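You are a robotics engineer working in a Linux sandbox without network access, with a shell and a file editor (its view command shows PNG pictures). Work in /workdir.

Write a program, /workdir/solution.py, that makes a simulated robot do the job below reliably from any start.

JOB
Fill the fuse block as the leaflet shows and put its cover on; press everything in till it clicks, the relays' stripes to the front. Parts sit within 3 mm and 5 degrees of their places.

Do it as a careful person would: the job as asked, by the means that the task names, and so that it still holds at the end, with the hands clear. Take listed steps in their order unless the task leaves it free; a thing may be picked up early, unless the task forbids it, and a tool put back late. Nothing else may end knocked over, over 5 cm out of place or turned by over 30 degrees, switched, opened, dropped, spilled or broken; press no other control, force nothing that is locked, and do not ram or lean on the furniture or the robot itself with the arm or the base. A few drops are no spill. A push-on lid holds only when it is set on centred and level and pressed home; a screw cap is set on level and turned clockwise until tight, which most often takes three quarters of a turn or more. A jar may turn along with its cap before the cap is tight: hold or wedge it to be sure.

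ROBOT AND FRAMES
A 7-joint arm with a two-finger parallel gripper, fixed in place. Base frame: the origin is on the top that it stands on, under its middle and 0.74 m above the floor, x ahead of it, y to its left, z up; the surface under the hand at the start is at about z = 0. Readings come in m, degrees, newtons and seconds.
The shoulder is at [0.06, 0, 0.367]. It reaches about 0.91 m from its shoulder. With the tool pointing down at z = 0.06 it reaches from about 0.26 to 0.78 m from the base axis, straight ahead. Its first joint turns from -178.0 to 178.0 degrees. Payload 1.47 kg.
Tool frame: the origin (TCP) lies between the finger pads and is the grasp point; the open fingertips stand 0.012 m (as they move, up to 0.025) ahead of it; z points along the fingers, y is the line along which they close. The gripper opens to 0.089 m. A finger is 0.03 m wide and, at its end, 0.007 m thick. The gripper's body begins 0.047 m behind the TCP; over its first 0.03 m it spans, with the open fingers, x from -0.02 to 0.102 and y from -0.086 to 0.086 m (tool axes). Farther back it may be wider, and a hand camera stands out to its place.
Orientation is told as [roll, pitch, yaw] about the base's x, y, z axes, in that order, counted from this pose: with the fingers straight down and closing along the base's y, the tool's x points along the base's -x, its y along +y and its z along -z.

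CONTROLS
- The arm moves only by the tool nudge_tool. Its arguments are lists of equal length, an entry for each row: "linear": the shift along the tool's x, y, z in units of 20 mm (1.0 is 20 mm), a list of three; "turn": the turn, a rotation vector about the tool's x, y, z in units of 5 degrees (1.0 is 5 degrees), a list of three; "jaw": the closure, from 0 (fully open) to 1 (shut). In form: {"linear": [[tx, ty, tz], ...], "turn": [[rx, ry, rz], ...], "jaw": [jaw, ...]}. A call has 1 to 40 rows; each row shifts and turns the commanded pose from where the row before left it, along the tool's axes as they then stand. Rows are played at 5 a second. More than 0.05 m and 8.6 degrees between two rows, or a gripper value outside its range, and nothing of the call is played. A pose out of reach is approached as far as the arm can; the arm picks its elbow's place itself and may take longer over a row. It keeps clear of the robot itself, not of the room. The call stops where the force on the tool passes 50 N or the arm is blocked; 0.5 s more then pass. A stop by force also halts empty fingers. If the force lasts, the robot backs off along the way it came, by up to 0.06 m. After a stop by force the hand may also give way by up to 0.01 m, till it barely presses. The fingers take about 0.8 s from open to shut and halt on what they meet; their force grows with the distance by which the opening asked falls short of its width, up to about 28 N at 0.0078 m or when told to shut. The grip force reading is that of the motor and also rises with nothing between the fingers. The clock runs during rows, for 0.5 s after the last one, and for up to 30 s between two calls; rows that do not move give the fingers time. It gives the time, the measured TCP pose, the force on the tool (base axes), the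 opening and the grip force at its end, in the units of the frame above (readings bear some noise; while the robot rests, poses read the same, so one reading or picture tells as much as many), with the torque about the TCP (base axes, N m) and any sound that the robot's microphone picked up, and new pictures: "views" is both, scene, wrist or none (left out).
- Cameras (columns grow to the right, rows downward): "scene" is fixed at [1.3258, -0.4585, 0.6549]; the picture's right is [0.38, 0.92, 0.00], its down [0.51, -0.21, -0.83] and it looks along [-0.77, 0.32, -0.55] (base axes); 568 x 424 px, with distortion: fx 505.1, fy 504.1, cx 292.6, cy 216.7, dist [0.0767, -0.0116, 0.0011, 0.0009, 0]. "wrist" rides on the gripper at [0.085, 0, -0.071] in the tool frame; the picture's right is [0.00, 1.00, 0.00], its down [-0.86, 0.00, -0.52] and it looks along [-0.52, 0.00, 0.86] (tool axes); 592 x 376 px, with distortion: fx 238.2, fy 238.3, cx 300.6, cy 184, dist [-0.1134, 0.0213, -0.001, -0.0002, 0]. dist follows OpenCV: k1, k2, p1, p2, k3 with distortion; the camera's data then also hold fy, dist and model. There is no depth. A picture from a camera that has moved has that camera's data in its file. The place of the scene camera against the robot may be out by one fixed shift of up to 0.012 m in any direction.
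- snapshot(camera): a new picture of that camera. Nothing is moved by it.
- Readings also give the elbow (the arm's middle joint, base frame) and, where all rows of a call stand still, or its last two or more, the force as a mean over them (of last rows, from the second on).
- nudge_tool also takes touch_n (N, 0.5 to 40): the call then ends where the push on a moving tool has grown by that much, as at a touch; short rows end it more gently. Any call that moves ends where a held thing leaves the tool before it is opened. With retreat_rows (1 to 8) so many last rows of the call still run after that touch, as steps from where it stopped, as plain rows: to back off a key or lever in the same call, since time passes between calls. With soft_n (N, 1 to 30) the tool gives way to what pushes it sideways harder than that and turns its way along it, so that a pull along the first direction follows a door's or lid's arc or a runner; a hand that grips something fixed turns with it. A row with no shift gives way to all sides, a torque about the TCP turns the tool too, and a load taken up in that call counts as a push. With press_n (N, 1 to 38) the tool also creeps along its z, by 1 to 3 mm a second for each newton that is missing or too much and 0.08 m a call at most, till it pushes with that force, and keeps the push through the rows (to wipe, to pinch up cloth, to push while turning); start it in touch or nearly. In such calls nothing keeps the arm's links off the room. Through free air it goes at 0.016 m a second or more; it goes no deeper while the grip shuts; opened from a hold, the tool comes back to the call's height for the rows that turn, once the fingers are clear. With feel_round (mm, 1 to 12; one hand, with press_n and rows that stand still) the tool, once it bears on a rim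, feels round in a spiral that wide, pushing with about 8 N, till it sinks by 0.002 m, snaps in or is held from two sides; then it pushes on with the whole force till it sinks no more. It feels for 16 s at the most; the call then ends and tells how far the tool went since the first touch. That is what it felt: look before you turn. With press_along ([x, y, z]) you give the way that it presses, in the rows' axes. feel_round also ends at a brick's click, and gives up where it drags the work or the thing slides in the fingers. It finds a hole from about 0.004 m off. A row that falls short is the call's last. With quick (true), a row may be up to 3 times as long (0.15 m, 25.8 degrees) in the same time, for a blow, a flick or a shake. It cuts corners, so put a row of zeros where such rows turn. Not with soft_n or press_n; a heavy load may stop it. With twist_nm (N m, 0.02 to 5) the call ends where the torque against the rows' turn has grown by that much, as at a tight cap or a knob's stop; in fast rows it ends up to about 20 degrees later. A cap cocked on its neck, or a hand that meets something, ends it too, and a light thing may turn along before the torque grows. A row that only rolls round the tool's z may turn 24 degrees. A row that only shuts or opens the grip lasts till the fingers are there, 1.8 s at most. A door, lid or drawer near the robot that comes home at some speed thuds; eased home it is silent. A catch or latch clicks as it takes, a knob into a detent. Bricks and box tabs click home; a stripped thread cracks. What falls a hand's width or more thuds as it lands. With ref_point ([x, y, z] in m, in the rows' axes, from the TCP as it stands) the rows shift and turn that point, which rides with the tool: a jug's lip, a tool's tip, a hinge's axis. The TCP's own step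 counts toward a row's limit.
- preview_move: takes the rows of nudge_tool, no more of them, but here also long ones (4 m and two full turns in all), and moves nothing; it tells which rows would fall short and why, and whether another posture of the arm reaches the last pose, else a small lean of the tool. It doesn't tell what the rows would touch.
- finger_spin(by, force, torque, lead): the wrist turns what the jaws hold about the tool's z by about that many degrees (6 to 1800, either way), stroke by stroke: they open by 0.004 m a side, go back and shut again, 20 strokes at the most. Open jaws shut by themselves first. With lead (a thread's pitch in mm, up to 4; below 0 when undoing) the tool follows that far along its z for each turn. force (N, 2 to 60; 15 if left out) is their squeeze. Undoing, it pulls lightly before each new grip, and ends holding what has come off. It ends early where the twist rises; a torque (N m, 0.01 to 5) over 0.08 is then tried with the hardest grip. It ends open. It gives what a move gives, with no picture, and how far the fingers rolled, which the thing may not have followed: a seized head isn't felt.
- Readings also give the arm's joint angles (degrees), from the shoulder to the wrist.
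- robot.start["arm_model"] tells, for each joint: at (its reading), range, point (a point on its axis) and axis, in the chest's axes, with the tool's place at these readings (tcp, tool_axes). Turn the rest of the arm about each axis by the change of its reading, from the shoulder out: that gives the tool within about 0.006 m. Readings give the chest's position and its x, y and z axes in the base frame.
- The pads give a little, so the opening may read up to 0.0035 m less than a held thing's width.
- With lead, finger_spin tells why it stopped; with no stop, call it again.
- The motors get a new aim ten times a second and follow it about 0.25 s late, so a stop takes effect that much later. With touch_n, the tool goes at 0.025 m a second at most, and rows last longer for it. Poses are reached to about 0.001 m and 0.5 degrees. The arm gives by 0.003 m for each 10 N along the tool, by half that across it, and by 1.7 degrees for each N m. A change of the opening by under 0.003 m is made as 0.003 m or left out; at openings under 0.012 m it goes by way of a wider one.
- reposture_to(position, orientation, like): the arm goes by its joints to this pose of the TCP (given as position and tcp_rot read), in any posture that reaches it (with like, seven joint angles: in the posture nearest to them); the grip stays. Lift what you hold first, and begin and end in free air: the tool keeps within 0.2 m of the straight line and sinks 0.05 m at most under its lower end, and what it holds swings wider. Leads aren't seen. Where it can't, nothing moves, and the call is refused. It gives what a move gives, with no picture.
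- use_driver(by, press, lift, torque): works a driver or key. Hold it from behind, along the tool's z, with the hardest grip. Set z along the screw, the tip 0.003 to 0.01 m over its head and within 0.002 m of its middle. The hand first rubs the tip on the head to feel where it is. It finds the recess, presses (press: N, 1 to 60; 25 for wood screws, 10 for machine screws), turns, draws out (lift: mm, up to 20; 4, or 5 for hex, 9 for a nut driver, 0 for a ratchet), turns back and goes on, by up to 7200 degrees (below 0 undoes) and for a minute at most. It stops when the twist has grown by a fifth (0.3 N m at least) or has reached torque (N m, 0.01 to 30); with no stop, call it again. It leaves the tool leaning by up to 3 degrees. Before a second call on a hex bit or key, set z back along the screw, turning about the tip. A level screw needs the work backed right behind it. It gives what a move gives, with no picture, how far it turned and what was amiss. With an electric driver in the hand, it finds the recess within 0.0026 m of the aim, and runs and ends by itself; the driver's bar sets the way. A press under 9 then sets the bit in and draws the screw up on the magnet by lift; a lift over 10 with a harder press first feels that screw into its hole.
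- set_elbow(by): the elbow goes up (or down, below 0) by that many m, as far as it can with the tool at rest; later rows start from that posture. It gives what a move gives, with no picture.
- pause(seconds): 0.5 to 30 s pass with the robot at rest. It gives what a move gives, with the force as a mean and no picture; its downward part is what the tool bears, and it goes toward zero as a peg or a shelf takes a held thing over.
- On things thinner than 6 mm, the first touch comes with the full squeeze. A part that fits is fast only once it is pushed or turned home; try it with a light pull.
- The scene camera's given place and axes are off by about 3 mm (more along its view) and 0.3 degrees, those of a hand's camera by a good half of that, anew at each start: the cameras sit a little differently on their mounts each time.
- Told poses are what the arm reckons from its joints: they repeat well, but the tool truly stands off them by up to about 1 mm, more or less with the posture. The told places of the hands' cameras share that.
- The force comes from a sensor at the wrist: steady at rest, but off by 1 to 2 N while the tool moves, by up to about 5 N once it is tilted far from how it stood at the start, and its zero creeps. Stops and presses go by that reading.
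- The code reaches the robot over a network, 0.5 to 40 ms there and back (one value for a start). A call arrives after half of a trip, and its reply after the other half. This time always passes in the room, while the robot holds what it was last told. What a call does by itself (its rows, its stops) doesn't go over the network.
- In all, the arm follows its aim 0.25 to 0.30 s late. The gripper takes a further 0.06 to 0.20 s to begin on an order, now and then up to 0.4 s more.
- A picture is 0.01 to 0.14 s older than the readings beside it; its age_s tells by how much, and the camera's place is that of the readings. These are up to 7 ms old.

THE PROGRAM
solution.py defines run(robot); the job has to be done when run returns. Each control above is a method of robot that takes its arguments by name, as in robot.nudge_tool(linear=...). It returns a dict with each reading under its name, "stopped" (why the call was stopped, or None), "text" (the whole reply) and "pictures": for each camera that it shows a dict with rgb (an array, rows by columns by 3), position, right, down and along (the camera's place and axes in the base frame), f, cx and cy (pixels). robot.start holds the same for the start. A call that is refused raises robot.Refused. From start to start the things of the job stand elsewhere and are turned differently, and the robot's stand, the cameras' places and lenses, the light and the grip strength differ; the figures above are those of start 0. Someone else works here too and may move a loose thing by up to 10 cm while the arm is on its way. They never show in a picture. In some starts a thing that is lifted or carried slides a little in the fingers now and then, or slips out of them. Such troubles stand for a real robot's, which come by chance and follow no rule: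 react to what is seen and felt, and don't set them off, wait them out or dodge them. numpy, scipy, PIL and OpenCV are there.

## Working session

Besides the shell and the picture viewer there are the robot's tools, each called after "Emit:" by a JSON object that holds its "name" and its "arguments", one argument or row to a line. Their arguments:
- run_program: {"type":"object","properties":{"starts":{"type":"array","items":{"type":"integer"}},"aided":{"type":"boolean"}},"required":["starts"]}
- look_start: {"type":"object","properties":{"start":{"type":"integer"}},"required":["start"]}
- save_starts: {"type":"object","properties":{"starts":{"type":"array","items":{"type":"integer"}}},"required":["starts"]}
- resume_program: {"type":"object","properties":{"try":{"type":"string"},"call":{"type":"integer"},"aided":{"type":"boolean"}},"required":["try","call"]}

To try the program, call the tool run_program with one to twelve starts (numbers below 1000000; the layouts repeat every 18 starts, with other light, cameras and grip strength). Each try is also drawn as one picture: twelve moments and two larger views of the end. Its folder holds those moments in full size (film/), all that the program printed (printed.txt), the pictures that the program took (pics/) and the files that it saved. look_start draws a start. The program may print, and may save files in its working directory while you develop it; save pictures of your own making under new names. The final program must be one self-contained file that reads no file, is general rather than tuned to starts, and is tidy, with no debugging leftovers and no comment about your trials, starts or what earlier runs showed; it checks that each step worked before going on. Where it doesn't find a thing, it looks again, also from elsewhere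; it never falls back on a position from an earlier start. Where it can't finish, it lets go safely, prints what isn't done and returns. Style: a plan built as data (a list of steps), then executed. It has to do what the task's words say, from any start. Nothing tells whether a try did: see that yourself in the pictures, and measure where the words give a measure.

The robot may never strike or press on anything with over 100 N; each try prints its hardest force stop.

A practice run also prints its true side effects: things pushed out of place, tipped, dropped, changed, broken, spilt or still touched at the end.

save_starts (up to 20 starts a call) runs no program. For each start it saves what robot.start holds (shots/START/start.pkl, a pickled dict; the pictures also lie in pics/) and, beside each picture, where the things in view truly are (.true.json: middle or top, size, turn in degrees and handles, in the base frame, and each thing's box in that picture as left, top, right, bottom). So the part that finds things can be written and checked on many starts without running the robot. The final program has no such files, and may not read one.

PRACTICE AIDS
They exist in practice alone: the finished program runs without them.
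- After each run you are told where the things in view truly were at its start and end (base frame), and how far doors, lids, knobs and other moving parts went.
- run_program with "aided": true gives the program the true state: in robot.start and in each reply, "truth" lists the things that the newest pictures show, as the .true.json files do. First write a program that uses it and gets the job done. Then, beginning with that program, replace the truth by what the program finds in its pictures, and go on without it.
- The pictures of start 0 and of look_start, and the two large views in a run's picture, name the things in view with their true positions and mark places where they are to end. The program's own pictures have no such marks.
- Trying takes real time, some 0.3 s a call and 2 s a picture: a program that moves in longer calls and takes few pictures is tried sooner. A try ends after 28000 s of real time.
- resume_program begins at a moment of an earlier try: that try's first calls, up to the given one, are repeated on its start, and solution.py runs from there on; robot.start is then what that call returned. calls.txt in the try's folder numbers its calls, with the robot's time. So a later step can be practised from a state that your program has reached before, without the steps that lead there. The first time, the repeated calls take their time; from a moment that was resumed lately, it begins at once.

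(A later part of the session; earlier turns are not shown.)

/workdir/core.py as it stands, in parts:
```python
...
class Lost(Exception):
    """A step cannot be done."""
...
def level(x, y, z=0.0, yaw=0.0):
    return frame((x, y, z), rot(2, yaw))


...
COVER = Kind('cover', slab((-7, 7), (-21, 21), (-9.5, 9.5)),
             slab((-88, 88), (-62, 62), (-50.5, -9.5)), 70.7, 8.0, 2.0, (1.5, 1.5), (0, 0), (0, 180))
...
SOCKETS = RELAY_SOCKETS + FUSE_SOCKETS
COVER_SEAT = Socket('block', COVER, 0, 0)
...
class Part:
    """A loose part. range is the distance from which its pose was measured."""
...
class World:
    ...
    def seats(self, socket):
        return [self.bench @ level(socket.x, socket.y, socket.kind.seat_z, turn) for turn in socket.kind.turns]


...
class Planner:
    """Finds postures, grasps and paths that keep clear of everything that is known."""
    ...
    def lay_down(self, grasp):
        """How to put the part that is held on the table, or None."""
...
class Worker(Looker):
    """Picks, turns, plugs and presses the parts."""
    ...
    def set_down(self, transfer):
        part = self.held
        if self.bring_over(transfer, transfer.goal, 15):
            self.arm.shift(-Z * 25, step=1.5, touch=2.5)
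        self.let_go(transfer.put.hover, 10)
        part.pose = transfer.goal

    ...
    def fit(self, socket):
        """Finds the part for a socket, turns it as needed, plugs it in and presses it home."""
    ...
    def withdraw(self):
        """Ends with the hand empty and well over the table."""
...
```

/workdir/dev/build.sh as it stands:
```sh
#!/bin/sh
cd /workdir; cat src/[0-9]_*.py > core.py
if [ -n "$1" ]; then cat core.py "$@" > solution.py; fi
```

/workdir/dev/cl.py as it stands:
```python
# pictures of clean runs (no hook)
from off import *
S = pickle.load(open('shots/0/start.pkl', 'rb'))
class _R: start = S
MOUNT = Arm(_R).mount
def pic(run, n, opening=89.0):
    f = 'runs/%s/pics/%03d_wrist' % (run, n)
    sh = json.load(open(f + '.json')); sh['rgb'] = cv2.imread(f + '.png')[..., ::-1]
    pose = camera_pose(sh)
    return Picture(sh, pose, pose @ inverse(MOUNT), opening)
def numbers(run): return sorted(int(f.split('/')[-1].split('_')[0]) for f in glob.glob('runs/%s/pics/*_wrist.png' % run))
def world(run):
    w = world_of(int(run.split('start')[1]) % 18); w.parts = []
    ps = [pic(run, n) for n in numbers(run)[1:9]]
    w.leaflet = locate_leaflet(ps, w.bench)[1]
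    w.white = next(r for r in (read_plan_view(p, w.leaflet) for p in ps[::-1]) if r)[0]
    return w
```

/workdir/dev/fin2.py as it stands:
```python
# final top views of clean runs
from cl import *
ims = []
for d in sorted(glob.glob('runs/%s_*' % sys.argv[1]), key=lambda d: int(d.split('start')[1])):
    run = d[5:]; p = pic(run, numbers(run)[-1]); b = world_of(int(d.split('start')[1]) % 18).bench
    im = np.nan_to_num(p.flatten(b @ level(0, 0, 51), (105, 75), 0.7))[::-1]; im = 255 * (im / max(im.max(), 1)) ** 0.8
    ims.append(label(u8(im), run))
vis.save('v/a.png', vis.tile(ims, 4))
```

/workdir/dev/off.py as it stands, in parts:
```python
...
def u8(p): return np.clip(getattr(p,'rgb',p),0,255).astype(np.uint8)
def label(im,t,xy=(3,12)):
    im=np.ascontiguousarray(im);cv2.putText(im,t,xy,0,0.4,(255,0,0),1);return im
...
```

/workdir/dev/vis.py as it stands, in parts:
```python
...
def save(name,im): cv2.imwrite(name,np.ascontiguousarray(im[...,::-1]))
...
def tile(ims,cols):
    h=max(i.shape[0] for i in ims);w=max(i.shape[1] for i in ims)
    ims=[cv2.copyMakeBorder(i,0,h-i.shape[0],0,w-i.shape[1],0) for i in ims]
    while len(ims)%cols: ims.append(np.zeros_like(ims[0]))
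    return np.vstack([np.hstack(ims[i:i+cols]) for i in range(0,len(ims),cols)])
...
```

View /workdir/v/a.png

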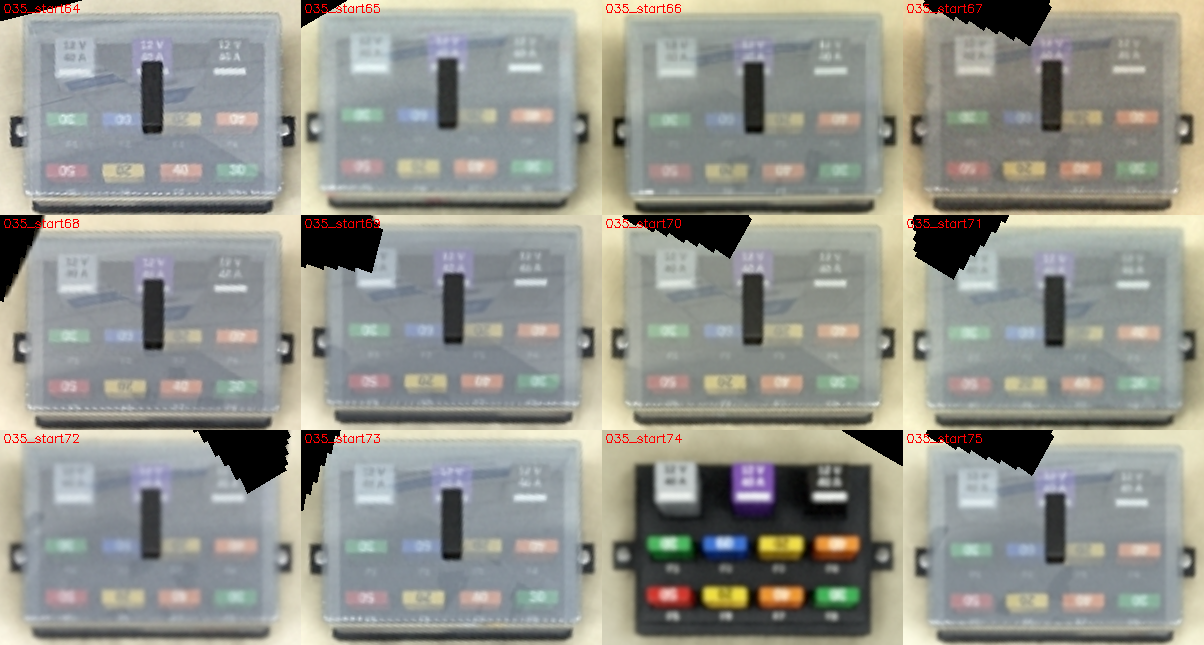

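Emit:
{"name": "run_program", "arguments": {
  "starts": [74,76,77,78,79,80,81,82,83,84,85,86]
}}

```text
start 74: the program ran to its end; ended at 1233 s after 741 calls; force stops 1, the hardest at 50 N; side effects: none; picture: runs/036_start74/film.png
truly, at the start (base frame, m): blade fuse middle [0.544, 0.053, 0.004], turned 112.0 degrees; blade fuse middle [0.454, 0.048, 0.004], turned -107.0 degrees; blade fuse middle [0.493, -0.275, 0.004], turned -124.0 degrees; blade fuse middle [0.377, 0.108, 0.004], turned 66.0 degrees; blade fuse middle [0.257, 0.12, 0.004], turned 7.0 degrees; blade fuse middle [0.544, -0.182, 0.004], turned 179.0 degrees; blade fuse middle [0.642, -0.175, 0.004], turned -117.0 degrees; blade fuse middle [0.664, -0.067, 0.006], turned 0.0 degrees; plug-in relay middle [0.599, -0.257, 0.014], turned 60.0 degrees; plug-in relay middle [0.656, 0.029, 0.014], turned 176.0 degrees; plug-in relay middle [0.725, -0.02, 0.025], turned 0.0 degrees; fuse cover middle [0.906, -0.06, 0.03], turned 146.0 degrees; leaflet middle [0.535, 0.257, 0.133], turned -1.0 degrees
truly, at the end (base frame, m): blade fuse middle [0.49, -0.056, 0.032], turned 180.0 degrees; blade fuse middle [0.53, -0.056, 0.033], turned 180.0 degrees; blade fuse middle [0.53, -0.092, 0.032], turned 180.0 degrees; blade fuse middle [0.57, -0.092, 0.032], turned 180.0 degrees; blade fuse middle [0.49, -0.092, 0.033], turned 180.0 degrees; blade fuse middle [0.57, -0.056, 0.033], turned 180.0 degrees; blade fuse middle [0.61, -0.056, 0.033], turned 180.0 degrees; blade fuse middle [0.61, -0.092, 0.032], turned 180.0 degrees; plug-in relay middle [0.496, -0.014, 0.036], turned 0.0 degrees; plug-in relay middle [0.55, -0.014, 0.035], turned 0.0 degrees; plug-in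 relay middle [0.604, -0.014, 0.035], turned 0.0 degrees; fuse cover middle [0.55, -0.05, 0.05], turned -180.0 degrees; leaflet middle [0.535, 0.257, 0.133], turned -1.0 degrees
Trying again: the arm was stopped: the held thing left the tool; the commanded pose is now the measured one.
Trying again: the arm was stopped: the held thing left the tool; the commanded pose is now the measured one.

start 76: the program ran to its end; ended at 900 s after 547 calls; force stops 2, the hardest at 50 N; side effects: none; picture: runs/036_start76/film.png
truly, at the start (base frame, m): blade fuse middle [0.392, -0.425, 0.004], turned 19.0 degrees; blade fuse middle [0.229, -0.591, 0.004], turned -46.0 degrees; blade fuse middle [0.256, -0.314, 0.004], turned 10.0 degrees; blade fuse middle [0.13, -0.492, 0.004], turned -69.0 degrees; blade fuse middle [0.041, -0.407, 0.004], turned 121.0 degrees; blade fuse middle [-0.086, -0.296, 0.004], turned 65.0 degrees; blade fuse middle [0.008, -0.238, 0.004], turned -87.0 degrees; blade fuse middle [0.257, -0.137, 0.004], turned 127.0 degrees; plug-in relay middle [0.225, -0.694, 0.014], turned -77.0 degrees; plug-in relay middle [0.436, -0.518, 0.025], turned -45.0 degrees; plug-in relay middle [0.392, -0.562, 0.025], turned -45.0 degrees; fuse cover middle [0.465, -0.686, 0.03], turned -117.0 degrees
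truly, at the end (base frame, m): blade fuse middle [0.201, -0.422, 0.033], turned 135.0 degrees; blade fuse middle [0.229, -0.45, 0.033], turned 135.0 degrees; blade fuse middle [0.258, -0.478, 0.033], turned 135.0 degrees; blade fuse middle [0.286, -0.507, 0.032], turned 135.0 degrees; blade fuse middle [0.176, -0.447, 0.033], turned 135.0 degrees; blade fuse middle [0.204, -0.475, 0.033], turned 135.0 degrees; blade fuse middle [0.232, -0.504, 0.032], turned 135.0 degrees; blade fuse middle [0.26, -0.532, 0.033], turned 135.0 degrees; plug-in relay middle [0.235, -0.396, 0.035], turned -45.0 degrees; plug-in relay middle [0.273, -0.434, 0.035], turned -45.0 degrees; plug-in relay middle [0.311, -0.472, 0.035], turned -45.0 degrees; fuse cover middle [0.247, -0.46, 0.05], turned -45.0 degrees; leaflet middle [0.494, -0.273, 0.133], turned -45.0 degrees

start 77: the program ran to its end; ended at 1025 s after 627 calls; force stops 0; side effects: none; picture: runs/036_start77/film.png
truly, at the start (base frame, m): blade fuse middle [0.231, -0.191, 0.004], turned -103.0 degrees; blade fuse middle [0.4, -0.239, 0.004], turned 16.0 degrees; blade fuse middle [0.381, -0.118, 0.008], turned -172.0 degrees; blade fuse middle [0.46, 0.014, 0.004], turned 158.0 degrees; blade fuse middle [0.189, 0.114, 0.004], turned 119.0 degrees; blade fuse middle [0.517, 0.032, 0.004], turned 76.0 degrees; blade fuse middle [0.396, 0.009, 0.004], turned 81.0 degrees; blade fuse middle [0.599, 0.013, 0.004], turned 3.0 degrees; plug-in relay middle [0.594, -0.195, 0.014], turned 37.0 degrees; plug-in relay middle [0.675, -0.008, 0.025], turned 0.0 degrees; plug-in relay middle [0.675, -0.07, 0.025], turned 0.0 degrees; fuse cover middle [0.829, -0.12, 0.03], turned 158.0 degrees
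truly, at the end (base frame, m): blade fuse middle [0.56, -0.142, 0.032], turned 180.0 degrees; blade fuse middle [0.48, -0.106, 0.033], turned 180.0 degrees; blade fuse middle [0.48, -0.142, 0.032], turned 180.0 degrees; blade fuse middle [0.56, -0.106, 0.033], turned 180.0 degrees; blade fuse middle [0.44, -0.142, 0.033], turned 180.0 degrees; blade fuse middle [0.52, -0.106, 0.032], turned 180.0 degrees; blade fuse middle [0.52, -0.142, 0.032], turned 180.0 degrees; blade fuse middle [0.44, -0.106, 0.032], turned 180.0 degrees; plug-in relay middle [0.446, -0.064, 0.036], turned 0.0 degrees; plug-in relay middle [0.5, -0.064, 0.036], turned 0.0 degrees; plug-in relay middle [0.554, -0.064, 0.035], turned 0.0 degrees; fuse cover middle [0.5, -0.1, 0.05], turned -180.0 degrees; leaflet middle [0.493, 0.194, 0.133], turned -6.0 degrees
Trying again: the yellow fuse is no longer where it was.
Trying again: the arm found no way.

start 78: the program ran to its end; ended at 1088 s after 653 calls; force stops 1, the hardest at 50 N; side effects: none; picture: runs/036_start78/film.png
truly, at the start (base frame, m): blade fuse middle [0.542, -0.139, 0.004], turned 149.0 degrees; blade fuse middle [0.718, -0.23, 0.004], turned -11.0 degrees; blade fuse middle [0.386, -0.403, 0.004], turned -101.0 degrees; blade fuse middle [0.656, -0.359, 0.004], turned 43.0 degrees; blade fuse middle [0.476, -0.177, 0.004], turned -113.0 degrees; blade fuse middle [0.46, -0.282, 0.006], turned 156.0 degrees; blade fuse middle [0.328, -0.389, 0.004], turned 87.0 degrees; blade fuse middle [0.476, -0.343, 0.004], turned 67.0 degrees; plug-in relay middle [0.192, -0.101, 0.014], turned -90.0 degrees; plug-in relay middle [0.207, -0.389, 0.014], turned 70.0 degrees; plug-in relay middle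 [0.175, -0.28, 0.025], turned 180.0 degrees; fuse cover middle [-0.012, -0.261, 0.03], turned 47.0 degrees; leaflet middle [0.318, -0.546, 0.133], turned 178.0 degrees
truly, at the end (base frame, m): blade fuse middle [0.29, -0.208, 0.033], turned 180.0 degrees; blade fuse middle [0.37, -0.244, 0.033], turned 0.0 degrees; blade fuse middle [0.37, -0.208, 0.033], turned 0.0 degrees; blade fuse middle [0.33, -0.208, 0.032], turned 180.0 degrees; blade fuse middle [0.41, -0.208, 0.033], turned 0.0 degrees; blade fuse middle [0.33, -0.244, 0.033], turned 0.0 degrees; blade fuse middle [0.29, -0.244, 0.032], turned 0.0 degrees; blade fuse middle [0.41, -0.244, 0.032], turned 0.0 degrees; plug-in relay middle [0.404, -0.286, 0.035], turned 180.0 degrees; plug-in relay middle [0.35, -0.286, 0.035], turned -180.0 degrees; plug-in relay middle [0.296, -0.286, 0.035], turned -180.0 degrees; fuse cover middle [0.35, -0.25, 0.05], turned 180.0 degrees
Trying again: the yellow fuse was not gripped.

start 79: the program ran to its end; ended at 833 s after 521 calls; force stops 0; side effects: none; picture: runs/036_start79/film.png
truly, at the start (base frame, m): blade fuse middle [0.499, 0.017, 0.004], turned -114.0 degrees; blade fuse middle [0.325, -0.127, 0.004], turned 89.0 degrees; blade fuse middle [0.336, -0.34, 0.004], turned 71.0 degrees; blade fuse middle [0.461, -0.221, 0.004], turned -179.0 degrees; blade fuse middle [0.239, -0.296, 0.004], turned -27.0 degrees; blade fuse middle [0.536, -0.243, 0.004], turned -77.0 degrees; blade fuse middle [0.36, -0.244, 0.004], turned 85.0 degrees; blade fuse middle [0.155, -0.141, 0.004], turned -16.0 degrees; plug-in relay middle [0.625, -0.132, 0.025], turned 0.0 degrees; plug-in relay middle [0.625, -0.008, 0.025],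 turned 0.0 degrees; plug-in relay middle [0.625, -0.07, 0.025], turned 0.0 degrees; fuse cover middle [0.788, -0.232, 0.03], turned 103.0 degrees; leaflet middle [0.412, 0.186, 0.133], turned 4.0 degrees
truly, at the end (base frame, m): blade fuse middle [0.39, -0.106, 0.033], turned 180.0 degrees; blade fuse middle [0.43, -0.106, 0.032], turned 0.0 degrees; blade fuse middle [0.43, -0.142, 0.033], turned 180.0 degrees; blade fuse middle [0.51, -0.106, 0.032], turned 180.0 degrees; blade fuse middle [0.39, -0.142, 0.033], turned 180.0 degrees; blade fuse middle [0.47, -0.106, 0.032], turned 180.0 degrees; blade fuse middle [0.47, -0.142, 0.033], turned 180.0 degrees; blade fuse middle [0.51, -0.142, 0.032], turned 180.0 degrees; plug-in relay middle [0.396, -0.064, 0.035], turned 0.0 degrees; plug-in relay middle [0.45, -0.064, 0.035], turned 0.0 degrees; plug-in relay middle [0.504, -0.064, 0.036], turned 0.0 degrees; fuse cover middle [0.45, -0.1, 0.05], turned 180.0 degrees; leaflet middle [0.412, 0.186, 0.133], turned 4.0 degrees
Trying again: the arm was stopped: the held thing left the tool; the commanded pose is now the measured one.

start 80: the program ran to its end; ended at 934 s after 572 calls; force stops 2, the hardest at 50 N; side effects: none; picture: runs/036_start80/film.png
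truly, at the start (base frame, m): blade fuse middle [0.505, -0.316, 0.004], turned 84.0 degrees; blade fuse middle [0.573, -0.286, 0.004], turned -14.0 degrees; blade fuse middle [0.316, -0.307, 0.004], turned 28.0 degrees; blade fuse middle [0.271, 0.038, 0.004], turned 157.0 degrees; blade fuse middle [0.159, -0.125, 0.004], turned 143.0 degrees; blade fuse middle [0.443, -0.324, 0.004], turned -14.0 degrees; blade fuse middle [0.52, -0.038, 0.004], turned 87.0 degrees; blade fuse middle [0.434, -0.257, 0.004], turned -160.0 degrees; plug-in relay middle [0.675, -0.182, 0.025], turned 0.0 degrees; plug-in relay middle [0.675, -0.058, 0.025], turned 0.0 degrees; plug-in relay middle [0.675, -0.12, 0.025], turned 0.0 degrees; fuse cover middle [0.833, -0.312, 0.03], turned -1.0 degrees; leaflet middle [0.638, 0.113, 0.133], turned -1.0 degrees
truly, at the end (base frame, m): blade fuse middle [0.56, -0.192, 0.032], turned 180.0 degrees; blade fuse middle [0.48, -0.156, 0.033], turned -180.0 degrees; blade fuse middle [0.48, -0.192, 0.032], turned 180.0 degrees; blade fuse middle [0.52, -0.192, 0.032], turned 180.0 degrees; blade fuse middle [0.44, -0.192, 0.032], turned 180.0 degrees; blade fuse middle [0.52, -0.156, 0.032], turned 180.0 degrees; blade fuse middle [0.56, -0.156, 0.033], turned 180.0 degrees; blade fuse middle [0.44, -0.156, 0.033], turned -180.0 degrees; plug-in relay middle [0.446, -0.114, 0.035], turned 0.0 degrees; plug-in relay middle [0.5, -0.114, 0.035], turned 0.0 degrees; plug-in relay middle [0.554, -0.114, 0.035], turned 0.0 degrees; fuse cover middle [0.5, -0.15, 0.05], turned -180.0 degrees

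start 81: the program ran to its end; ended at 1073 s after 639 calls; force stops 0; side effects: none; picture: runs/036_start81/film.png
truly, at the start (base frame, m): blade fuse middle [0.555, 0.19, 0.004], turned -30.0 degrees; blade fuse middle [0.314, 0.057, 0.004], turned 152.0 degrees; blade fuse middle [0.176, -0.151, 0.004], turned 33.0 degrees; blade fuse middle [0.326, -0.111, 0.004], turned 11.0 degrees; blade fuse middle [0.367, 0.178, 0.004], turned -22.0 degrees; blade fuse middle [0.382, -0.09, 0.004], turned 56.0 degrees; blade fuse middle [0.473, -0.08, 0.004], turned 76.0 degrees; plug-in relay middle [0.551, -0.088, 0.014], turned 174.0 degrees; plug-in relay middle [0.625, 0.142, 0.025], turned 0.0 degrees; plug-in relay middle [0.625, 0.08, 0.025], turned 0.0 degrees; fuse cover middle [0.82, 0.139, 0.03], turned 32.0 degrees; leaflet middle [0.486, 0.345, 0.133], turned 0.0 degrees
truly, at the end (base frame, m): blade fuse middle [0.51, 0.008, 0.033], turned -180.0 degrees; blade fuse middle [0.43, 0.044, 0.032], turned -180.0 degrees; blade fuse middle [0.43, 0.008, 0.032], turned 180.0 degrees; blade fuse middle [0.51, 0.044, 0.032], turned 180.0 degrees; blade fuse middle [0.39, 0.008, 0.032], turned 180.0 degrees; blade fuse middle [0.47, 0.044, 0.033], turned -180.0 degrees; blade fuse middle [0.47, 0.008, 0.033], turned -180.0 degrees; blade fuse middle [0.39, 0.044, 0.033], turned 180.0 degrees; plug-in relay middle [0.396, 0.086, 0.036], turned 0.0 degrees; plug-in relay middle [0.45, 0.086, 0.035], turned 0.0 degrees; plug-in relay middle [0.504, 0.086, 0.036], turned 0.0 degrees; fuse cover middle [0.45, 0.05, 0.05], turned -180.0 degrees; leaflet middle [0.486, 0.345, 0.133], turned 0.0 degrees
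Trying again: the grey relay is no longer where it was.

start 82: the program ran to its end; ended at 951 s after 566 calls; force stops 0; side effects: none; picture: runs/036_start82/film.png
truly, at the start (base frame, m): blade fuse middle [0.447, -0.071, 0.004], turned -77.0 degrees; blade fuse middle [0.402, 0.335, 0.004], turned 72.0 degrees; blade fuse middle [0.399, 0.193, 0.004], turned 50.0 degrees; blade fuse middle [0.682, 0.266, 0.004], turned 98.0 degrees; blade fuse middle [0.49, 0.004, 0.004], turned 149.0 degrees; blade fuse middle [0.609, 0.042, 0.004], turned -54.0 degrees; blade fuse middle [0.481, 0.333, 0.004], turned -150.0 degrees; blade fuse middle [0.277, 0.068, 0.004], turned -110.0 degrees; plug-in relay middle [0.278, -0.03, 0.025], turned -135.0 degrees; plug-in relay middle [0.41, -0.147, 0.014], turned 24.0 degrees; plug-in relay middle [0.322, -0.074, 0.025], turned -135.0 degrees; fuse cover middle [0.206, -0.239, 0.03], turned 142.0 degrees; leaflet middle [0.678, -0.091, 0.133], turned -138.0 degrees
truly, at the end (base frame, m): blade fuse middle [0.463, 0.118, 0.033], turned 45.0 degrees; blade fuse middle [0.434, 0.089, 0.032], turned 45.0 degrees; blade fuse middle [0.406, 0.061, 0.033], turned 45.0 degrees; blade fuse middle [0.381, 0.087, 0.032], turned -135.0 degrees; blade fuse middle [0.437, 0.143, 0.032], turned 45.0 degrees; blade fuse middle [0.409, 0.115, 0.033], turned 45.0 degrees; blade fuse middle [0.378, 0.033, 0.033], turned 45.0 degrees; blade fuse middle [0.352, 0.058, 0.033], turned -135.0 degrees; plug-in relay middle [0.488, 0.084, 0.035], turned -135.0 degrees; plug-in relay middle [0.45, 0.045, 0.035], turned -135.0 degrees; plug-in relay middle [0.412, 0.007, 0.035], turned -135.0 degrees; fuse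 cover middle [0.424, 0.071, 0.05], turned 45.0 degrees; leaflet middle [0.678, -0.091, 0.133], turned -138.0 degrees

start 83: the program ran to its end; ended at 1089 s after 642 calls; force stops 1, the hardest at 50 N; side effects: none; picture: runs/036_start83/film.png
truly, at the start (base frame, m): blade fuse middle [0.282, 0.669, 0.004], turned 96.0 degrees; blade fuse middle [0.486, 0.594, 0.004], turned -52.0 degrees; blade fuse middle [0.128, 0.641, 0.004], turned -109.0 degrees; blade fuse middle [0.347, 0.356, 0.004], turned 140.0 degrees; blade fuse middle [0.167, 0.462, 0.004], turned 78.0 degrees; blade fuse middle [0.111, 0.348, 0.004], turned 4.0 degrees; blade fuse middle [0.131, 0.577, 0.004], turned -30.0 degrees; blade fuse middle [0.366, 0.418, 0.004], turned 72.0 degrees; plug-in relay middle [0.218, 0.175, 0.025], turned -90.0 degrees; plug-in relay middle [0.244, 0.096, 0.014], turned 87.0 degrees; plug-in relay middle [0.28, 0.175, 0.025], turned -90.0 degrees; fuse cover middle [0.239, -0.072, 0.03], turned 74.0 degrees; leaflet middle [0.54, 0.33, 0.133], turned -95.0 degrees
truly, at the end (base frame, m): blade fuse middle [0.208, 0.29, 0.032], turned -90.0 degrees; blade fuse middle [0.244, 0.37, 0.033], turned 90.0 degrees; blade fuse middle [0.208, 0.37, 0.033], turned 90.0 degrees; blade fuse middle [0.244, 0.29, 0.033], turned 90.0 degrees; blade fuse middle [0.208, 0.41, 0.033], turned 90.0 degrees; blade fuse middle [0.244, 0.33, 0.033], turned 90.0 degrees; blade fuse middle [0.208, 0.33, 0.032], turned 90.0 degrees; blade fuse middle [0.244, 0.41, 0.033], turned 90.0 degrees; plug-in relay middle [0.286, 0.404, 0.035], turned -90.0 degrees; plug-in relay middle [0.286, 0.35, 0.035], turned -90.0 degrees; plug-in relay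 middle [0.286, 0.296, 0.035], turned -90.0 degrees; fuse cover middle [0.25, 0.35, 0.05], turned 90.0 degrees
Trying again: the green fuse slipped out of the fingers.

start 84: the program ran to its end; ended at 1117 s after 695 calls; force stops 1, the hardest at 50 N; side effects: none; picture: runs/036_start84/film.png
truly, at the start (base frame, m): blade fuse middle [0.412, -0.101, 0.004], turned -14.0 degrees; blade fuse middle [0.385, -0.479, 0.004], turned -6.0 degrees; blade fuse middle [0.107, -0.383, 0.004], turned -149.0 degrees; blade fuse middle [0.364, -0.414, 0.004], turned -138.0 degrees; blade fuse middle [0.228, -0.326, 0.007], turned -1.0 degrees; blade fuse middle [0.356, -0.541, 0.004], turned -169.0 degrees; blade fuse middle [0.405, -0.341, 0.004], turned 62.0 degrees; blade fuse middle [0.037, -0.255, 0.004], turned -27.0 degrees; plug-in relay middle [0.094, -0.574, 0.014], turned -57.0 degrees; plug-in relay middle [0.342, -0.625, 0.025], turned -90.0 degrees; plug-in relay middle [0.28, -0.625, 0.025], turned -90.0 degrees; fuse cover middle [0.149, -0.776, 0.03], turned -175.0 degrees
truly, at the end (base frame, m): blade fuse middle [0.208, -0.51, 0.032], turned 90.0 degrees; blade fuse middle [0.244, -0.43, 0.032], turned 90.0 degrees; blade fuse middle [0.208, -0.43, 0.033], turned 90.0 degrees; blade fuse middle [0.244, -0.51, 0.032], turned 90.0 degrees; blade fuse middle [0.208, -0.39, 0.032], turned 90.0 degrees; blade fuse middle [0.244, -0.47, 0.033], turned 90.0 degrees; blade fuse middle [0.208, -0.47, 0.033], turned 90.0 degrees; blade fuse middle [0.244, -0.39, 0.032], turned 90.0 degrees; plug-in relay middle [0.286, -0.396, 0.035], turned -90.0 degrees; plug-in relay middle [0.286, -0.45, 0.035], turned -90.0 degrees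; plug-in relay middle [0.286, -0.504, 0.035], turned -90.0 degrees; fuse cover middle [0.25, -0.45, 0.05], turned -90.0 degrees; leaflet middle [0.544, -0.485, 0.133], turned -89.0 degrees
Trying again: the clear cover met something on its way down.
Trying again: the clear cover is no longer where it was.

start 85: the program ran to its end; ended at 1058 s after 634 calls; force stops 0; side effects: none; picture: runs/036_start85/film.png
truly, at the start (base frame, m): blade fuse middle [0.499, -0.221, 0.004], turned -140.0 degrees; blade fuse middle [0.458, -0.312, 0.004], turned 102.0 degrees; blade fuse middle [0.533, 0.032, 0.004], turned 148.0 degrees; blade fuse middle [0.382, -0.293, 0.004], turned -179.0 degrees; blade fuse middle [0.222, -0.07, 0.004], turned -10.0 degrees; blade fuse middle [0.576, -0.263, 0.004], turned -141.0 degrees; blade fuse middle [0.657, 0.046, 0.004], turned -170.0 degrees; blade fuse middle [0.355, 0.138, 0.004], turned 145.0 degrees; plug-in relay middle [0.664, -0.213, 0.014], turned -31.0 degrees; plug-in relay middle [0.792, 0.037, 0.014], turned 96.0 degrees; plug-in relay middle [0.725, -0.07, 0.025], turned 0.0 degrees; fuse cover middle [0.904, -0.079, 0.03], turned -178.0 degrees; leaflet middle [0.658, 0.2, 0.133], turned -1.0 degrees
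truly, at the end (base frame, m): blade fuse middle [0.49, -0.106, 0.032], turned 180.0 degrees; blade fuse middle [0.53, -0.106, 0.032], turned 180.0 degrees; blade fuse middle [0.57, -0.106, 0.032], turned 180.0 degrees; blade fuse middle [0.57, -0.142, 0.033], turned 180.0 degrees; blade fuse middle [0.49, -0.142, 0.033], turned 180.0 degrees; blade fuse middle [0.53, -0.142, 0.032], turned 180.0 degrees; blade fuse middle [0.61, -0.106, 0.032], turned 180.0 degrees; blade fuse middle [0.61, -0.142, 0.033], turned -180.0 degrees; plug-in relay middle [0.496, -0.064, 0.035], turned 0.0 degrees; plug-in relay middle [0.55, -0.064, 0.035], turned 0.0 degrees; plug-in relay middle [0.604, -0.064, 0.035], turned 0.0 degrees; fuse cover middle [0.55, -0.1, 0.05], turned 179.0 degrees
Trying again: the green fuse is no longer where it was.

start 86: the program ran to its end; ended at 1011 s after 597 calls; force stops 2, the hardest at 50 N; side effects: none; picture: runs/036_start86/film.png
truly, at the start (base frame, m): blade fuse middle [0.499, 0.339, 0.004], turned 106.0 degrees; blade fuse middle [0.532, -0.042, 0.004], turned 168.0 degrees; blade fuse middle [0.577, 0.071, 0.004], turned -9.0 degrees; blade fuse middle [0.63, 0.023, 0.004], turned 47.0 degrees; blade fuse middle [0.369, 0.192, 0.004], turned -2.0 degrees; blade fuse middle [0.599, 0.332, 0.004], turned -134.0 degrees; blade fuse middle [0.694, 0.242, 0.004], turned -22.0 degrees; blade fuse middle [0.675, 0.092, 0.004], turned -113.0 degrees; plug-in relay middle [0.278, -0.03, 0.025], turned -135.0 degrees; plug-in relay middle [0.453, -0.123, 0.014], turned -57.0 degrees; plug-in relay middle [0.322, -0.074, 0.025], turned -135.0 degrees; fuse cover middle [0.17, -0.163, 0.03], turned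 -172.0 degrees; leaflet middle [0.633, -0.162, 0.133], turned -135.0 degrees
truly, at the end (base frame, m): blade fuse middle [0.352, 0.058, 0.033], turned 45.0 degrees; blade fuse middle [0.434, 0.089, 0.032], turned 45.0 degrees; blade fuse middle [0.406, 0.061, 0.032], turned 45.0 degrees; blade fuse middle [0.378, 0.033, 0.033], turned 45.0 degrees; blade fuse middle [0.437, 0.143, 0.032], turned 45.0 degrees; blade fuse middle [0.409, 0.115, 0.033], turned 45.0 degrees; blade fuse middle [0.381, 0.086, 0.033], turned -135.0 degrees; blade fuse middle [0.463, 0.118, 0.032], turned 45.0 degrees; plug-in relay middle [0.488, 0.084, 0.035], turned -135.0 degrees; plug-in relay middle [0.45, 0.045, 0.035], turned -135.0 degrees; plug-in relay middle [0.411, 0.007, 0.035], turned -135.0 degrees; fuse cover middle [0.424, 0.071, 0.05], turned 45.0 degrees
```

```bash
cd /workdir && cp core.py good_036.py; python dev/fin2.py 036; cp v/a.png v/b.png; cat > dev/c7.py <<'E'
from cl import *
run = sys.argv[1]; ns = numbers(run)[-int(sys.argv[2]):]
ims = [label(cv2.resize(u8(pic(run, n)), None, fx=.5, fy=.5), str(n)) for n in ns]
vis.save('v/a.png', vis.tile(ims, 4))
E
python dev/c7.py 036_start84 16; tail -100 runs/036_start84/calls.txt | awk '{printf "%s %s %s; ", $1, $2, substr($4,1,4)}'
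```

```text
587 960.7 nudg; 588 961.6 nudg; 589 962.5 nudg; 590 963.4 nudg; 591 964.4 nudg; 592 965.3 nudg; 593 966.2 nudg; 594 967.1 nudg; 595 968.0 nudg; 596 969.0 nudg; 597 969.9 nudg; 598 970.9 nudg; 599 972.4 nudg; 600 974.1 repo; 601 975.8 nudg; 602 975.8 snap; 603 978.7 repo; 604 978.7 snap; 605 980.8 nudg; 606 987.4 repo; 607 990.1 nudg; 608 990.1 snap; 609 991.5 nudg; 610 993.1 nudg; 611 995.3 repo; 612 997.3 repo; 613 998.2 nudg; 614 1000.7 nudg; 615 1002.0 nudg; 616 1003.5 repo; 617 1004.5 nudg; 618 1008.5 nudg; 619 1009.7 nudg; 620 1011.6 nudg; 621 1013.7 repo; 622 1015.5 nudg; 623 1015.5 snap; 624 1017.7 repo; 625 1017.7 snap; 626 1019.9 repo; 627 1019.9 snap; 628 1025.3 repo; 629 1025.3 snap; 630 1033.4 repo; 631 1033.4 snap; 632 1035.8 repo; 633 1035.8 snap; 634 1037.7 nudg; 635 1039.8 repo; 636 1042.5 nudg; 637 1042.6 snap; 638 1043.8 nudg; 639 1044.7 nudg; 640 1046.9 repo; 641 1048.5 nudg; 642 1048.5 snap; 643 1050.8 repo; 644 1050.8 snap; 645 1053.0 repo; 646 1053.0 snap; 647 1058.3 repo; 648 1058.3 snap; 649 1066.6 repo; 650 1066.6 snap; 651 1069.0 repo; 652 1069.0 snap; 653 1071.1 nudg; 654 1073.2 repo; 655 1075.9 nudg; 656 1075.9 snap; 657 1077.4 nudg; 658 1078.9 nudg; 659 1082.0 repo; 660 1083.2 repo; 661 1084.1 nudg; 662 1086.8 nudg; 663 1087.7 nudg; 664 1092.2 nudg; 665 1093.3 nudg; 666 1095.0 nudg; 667 1095.0 snap; 668 1096.5 nudg; 669 1097.2 repo; 670 1099.3 nudg; 671 1101.6 nudg; 672 1102.6 nudg; 673 1103.5 nudg; 674 1104.4 nudg; 675 1105.3 nudg; 676 1106.2 nudg; 677 1107.2 nudg; 678 1108.1 nudg; 679 1109.0 nudg; 680 1109.9 nudg; 681 1111.5 nudg; 682 1113.0 nudg; 683 1113.9 nudg; 684 1115.3 repo; 685 1117.0 nudg; 686 1117.0 snap; 
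```

View /workdir/v/b.png

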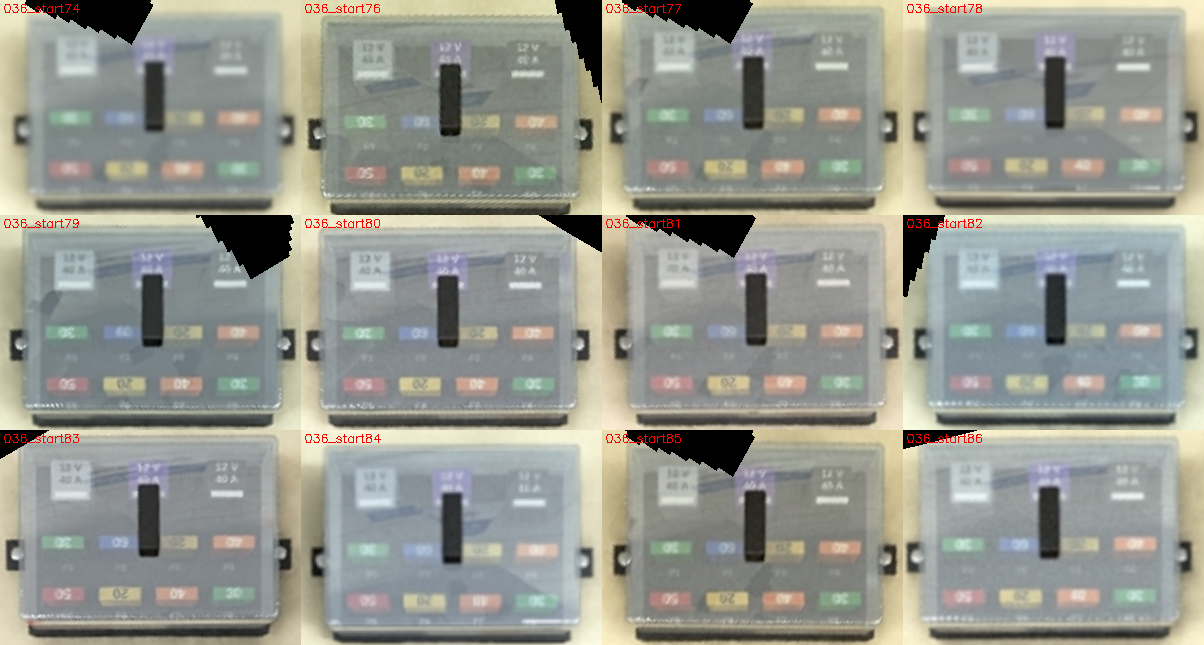

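View /workdir/v/a.png

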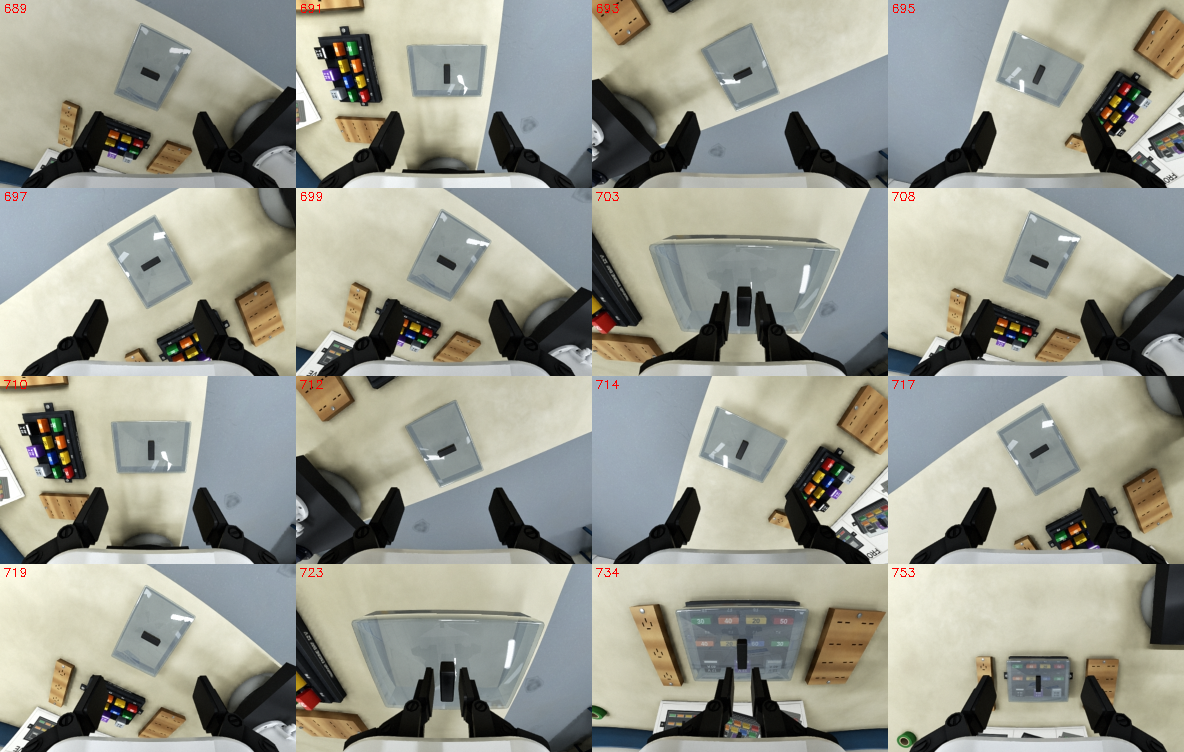

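```bash
cd /workdir && cat > dev/t5.py <<'E'


# ======== dev: cover only, from a resumed state of layout 2
def _run(robot):
    robot.start = {**robot.pause(seconds=0.5), 'pictures': robot.snapshot(camera='wrist')['pictures']}
    w = Worker(robot); w.world.bench = level(550, -50); w.world.holder = w.world.bench @ level(-210, 30)
    w.world.leaflet = level(535, 257, 0, -1) @ level(0, -100); w.world.white = np.ones(3)
    cols = 'grey purple black green blue yellow orange red yellow orange green'.split()
    w.world.parts = [Part(c, w.world.seats(s)[0], seated=True) for c, s in zip(cols, SOCKETS)]
    w.fit(COVER_SEAT); w.withdraw()
E
dev/build.sh dev/hook.py dev/t2.py dev/t5.py; sed -n '728,738p' runs/035_start74/calls.txt; head -3 runs/035_start74/calls.txt
```

```text
728 1210.1 s snapshot
729 1212.1 s reposture_to
730 1212.1 s snapshot
731 1214.3 s reposture_to
732 1214.3 s snapshot
733 1217.0 s reposture_to
734 1217.0 s snapshot
735 1219.7 s reposture_to
736 1219.7 s snapshot
737 1221.8 s nudge_tool
738 1223.4 s reposture_to
1 1.6 s nudge_tool
2 5.7 s reposture_to
3 5.7 s snapshot
```

Emit:
{"name": "resume_program", "arguments": {
  "try": "035_start74",
  "call": 737
}}

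```text
start 74: the program ran to its end; ended at 1391 s after 153 calls; force stops 0; side effects: none; picture: runs/037_start74/film.png
truly, at the start (base frame, m): blade fuse middle [0.544, 0.053, 0.004], turned 112.0 degrees; blade fuse middle [0.454, 0.048, 0.004], turned -107.0 degrees; blade fuse middle [0.493, -0.275, 0.004], turned -124.0 degrees; blade fuse middle [0.377, 0.108, 0.004], turned 66.0 degrees; blade fuse middle [0.257, 0.12, 0.004], turned 7.0 degrees; blade fuse middle [0.544, -0.182, 0.004], turned 179.0 degrees; blade fuse middle [0.642, -0.175, 0.004], turned -117.0 degrees; blade fuse middle [0.664, -0.067, 0.006], turned 0.0 degrees; plug-in relay middle [0.599, -0.257, 0.014], turned 60.0 degrees; plug-in relay middle [0.656, 0.029, 0.014], turned 176.0 degrees; plug-in relay middle [0.725, -0.02, 0.025], turned 0.0 degrees; fuse cover middle [0.906, -0.06, 0.03], turned 146.0 degrees; leaflet middle [0.535, 0.257, 0.133], turned -1.0 degrees
truly, at the end (base frame, m): blade fuse middle [0.49, -0.056, 0.032], turned 180.0 degrees; blade fuse middle [0.671, 0.129, 0.004], turned 83.0 degrees; blade fuse middle [0.477, -0.283, 0.004], turned -135.0 degrees; blade fuse middle [0.57, -0.092, 0.033], turned -180.0 degrees; blade fuse middle [0.49, -0.08, 0.034], turned 179.0 degrees; blade fuse middle [0.525, -0.301, 0.004], turned -176.0 degrees; blade fuse middle [0.789, -0.08, 0.004], turned -99.0 degrees; plug-in relay middle [0.496, -0.014, 0.036], turned 0.0 degrees; plug-in relay middle [0.55, -0.014, 0.035], turned 0.0 degrees; plug-in relay middle [0.604, -0.014, 0.035], turned 0.0 degrees; fuse cover middle [0.975, -0.085, 0.03], turned 146.0 degrees
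```

```bash
cd /workdir && cut -c1-200 runs/037_start74/out.txt | head -50; ls runs/037_start74/pics | grep png | head -4
```

```text
#8 inspect True clear standing [425.4 -35.   50.5] err 
#8 PRINT Trying again: the clear cover cannot be got at.
#9 find_leaning_cover None
#13 inspect True clear standing [425.2 -35.1  50.5] err 
#13 PRINT Trying again: the clear cover cannot be got at.
#14 find_leaning_cover None
#18 inspect True clear standing [425.4 -35.   50.5] err 
#18 PRINT Trying again: the clear cover cannot be got at.
#19 find_leaning_cover None
#23 inspect True clear standing [425.3 -34.8  50.5] err 
#23 PRINT Trying again: the clear cover cannot be got at.
#24 find_leaning_cover None
#28 inspect True clear standing [425.2 -35.2  50.5] err 
#28 PRINT Trying again: the clear cover cannot be got at.
#29 find_leaning_cover None
#33 inspect True clear standing [425.1 -35.2  50.5] err 
#33 PRINT Trying again: the clear cover cannot be got at.
#34 find_leaning_cover None
#38 inspect True clear standing [425.2 -35.1  50.5] err 
#38 PRINT Trying again: the clear cover cannot be got at.
#39 find_leaning_cover None
#43 inspect True clear standing [425.4 -35.   50.5] err 
#43 PRINT Trying again: the clear cover cannot be got at.
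#44 find_leaning_cover None
#48 inspect True clear standing [425.3 -35.   50.5] err 
#48 PRINT Trying again: the clear cover cannot be got at.
#49 find_leaning_cover None
#53 inspect True clear standing [425.1 -35.   50.5] err 
#53 PRINT Trying again: the clear cover cannot be got at.
#54 find_leaning_cover None
#58 inspect True clear standing [425.4 -35.   50.5] err 
#58 PRINT Trying again: the clear cover cannot be got at.
#59 find_leaning_cover None
#63 inspect True clear standing [425.4 -35.1  50.5] err 
#63 PRINT Trying again: the clear cover cannot be got at.
#64 find_leaning_cover None
#68 inspect True clear standing [425.7 -35.3  50.5] err 
#68 PRINT Trying again: the clear cover cannot be got at.
#69 find_leaning_cover None
#73 inspect True clear standing [425.6 -35.   50.5] err 
#73 PRINT Trying again: the clear cover cannot be got at.
#74 find_leaning_cover None
#78 inspect True clear standing [425.3 -34.8  50.5] err 
#78 PRINT Trying again: the clear cover cannot be got at.
#79 find_leaning_cover None
#83 inspect True clear standing [425.3 -35.3  50.5] err 
#83 PRINT Trying again: the clear cover cannot be got at.
#84 find_leaning_cover None
#88 inspect True clear standing [425.3 -35.   50.5] err 
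#88 PRINT Trying again: the clear cover cannot be got at.
798_wrist.png
800_wrist.png
803_wrist.png
805_wrist.png
```

View /workdir/runs/037_start74/film.png

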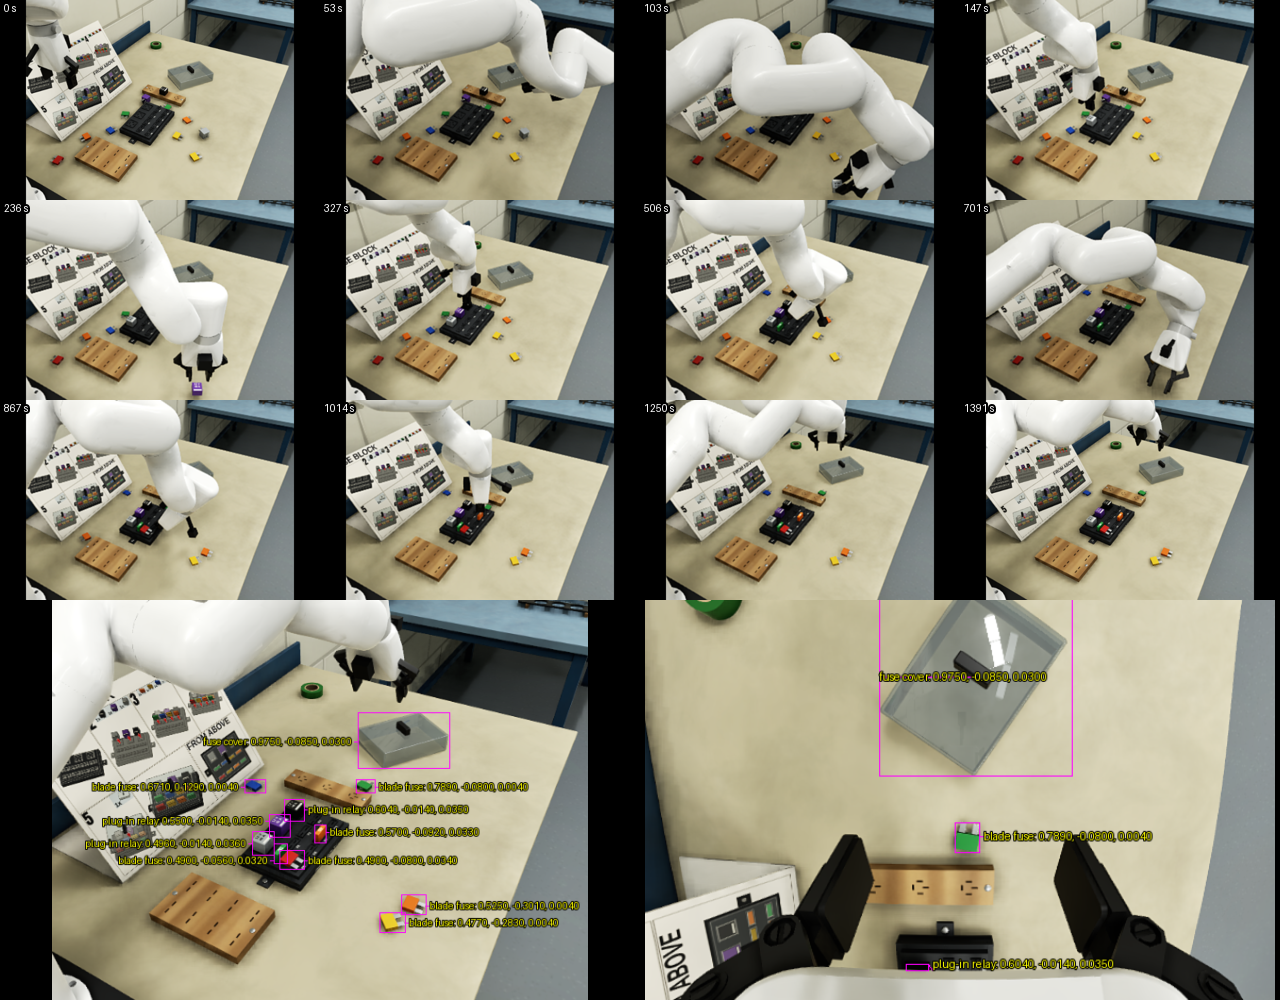

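```bash
cd /workdir && cat >> dev/t5.py <<'E'
_obs = observe
def observe(world, picture):
    _obs(world, picture); world.parts[:] = [p for p in world.parts if p.seated or p.kind is COVER]
def _seat(s, transfer, clicks): s.set_down(Planner(s.world, s.held).lay_down(s.grasp)); raise Lost('test over')
Worker.seat = _seat
E
dev/build.sh dev/hook.py dev/t2.py dev/t5.py
```

```text
(no output)
```

Emit:
{"name": "resume_program", "arguments": {
  "try": "035_start74",
  "call": 737
}}

```text
start 74: the program ran to its end; ended at 1388 s after 153 calls; force stops 0; side effects: none; picture: runs/038_start74/film.png
truly, at the start (base frame, m): blade fuse middle [0.544, 0.053, 0.004], turned 112.0 degrees; blade fuse middle [0.454, 0.048, 0.004], turned -107.0 degrees; blade fuse middle [0.493, -0.275, 0.004], turned -124.0 degrees; blade fuse middle [0.377, 0.108, 0.004], turned 66.0 degrees; blade fuse middle [0.257, 0.12, 0.004], turned 7.0 degrees; blade fuse middle [0.544, -0.182, 0.004], turned 179.0 degrees; blade fuse middle [0.642, -0.175, 0.004], turned -117.0 degrees; blade fuse middle [0.664, -0.067, 0.006], turned 0.0 degrees; plug-in relay middle [0.599, -0.257, 0.014], turned 60.0 degrees; plug-in relay middle [0.656, 0.029, 0.014], turned 176.0 degrees; plug-in relay middle [0.725, -0.02, 0.025], turned 0.0 degrees; fuse cover middle [0.906, -0.06, 0.03], turned 146.0 degrees; leaflet middle [0.535, 0.257, 0.133], turned -1.0 degrees
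truly, at the end (base frame, m): blade fuse middle [0.49, -0.056, 0.032], turned 180.0 degrees; blade fuse middle [0.671, 0.129, 0.004], turned 83.0 degrees; blade fuse middle [0.477, -0.283, 0.004], turned -135.0 degrees; blade fuse middle [0.57, -0.092, 0.033], turned -180.0 degrees; blade fuse middle [0.49, -0.08, 0.034], turned 179.0 degrees; blade fuse middle [0.525, -0.301, 0.004], turned -176.0 degrees; blade fuse middle [0.789, -0.08, 0.004], turned -99.0 degrees; plug-in relay middle [0.496, -0.014, 0.036], turned 0.0 degrees; plug-in relay middle [0.55, -0.014, 0.035], turned 0.0 degrees; plug-in relay middle [0.604, -0.014, 0.035], turned 0.0 degrees; fuse cover middle [0.975, -0.085, 0.03], turned 146.0 degrees
```

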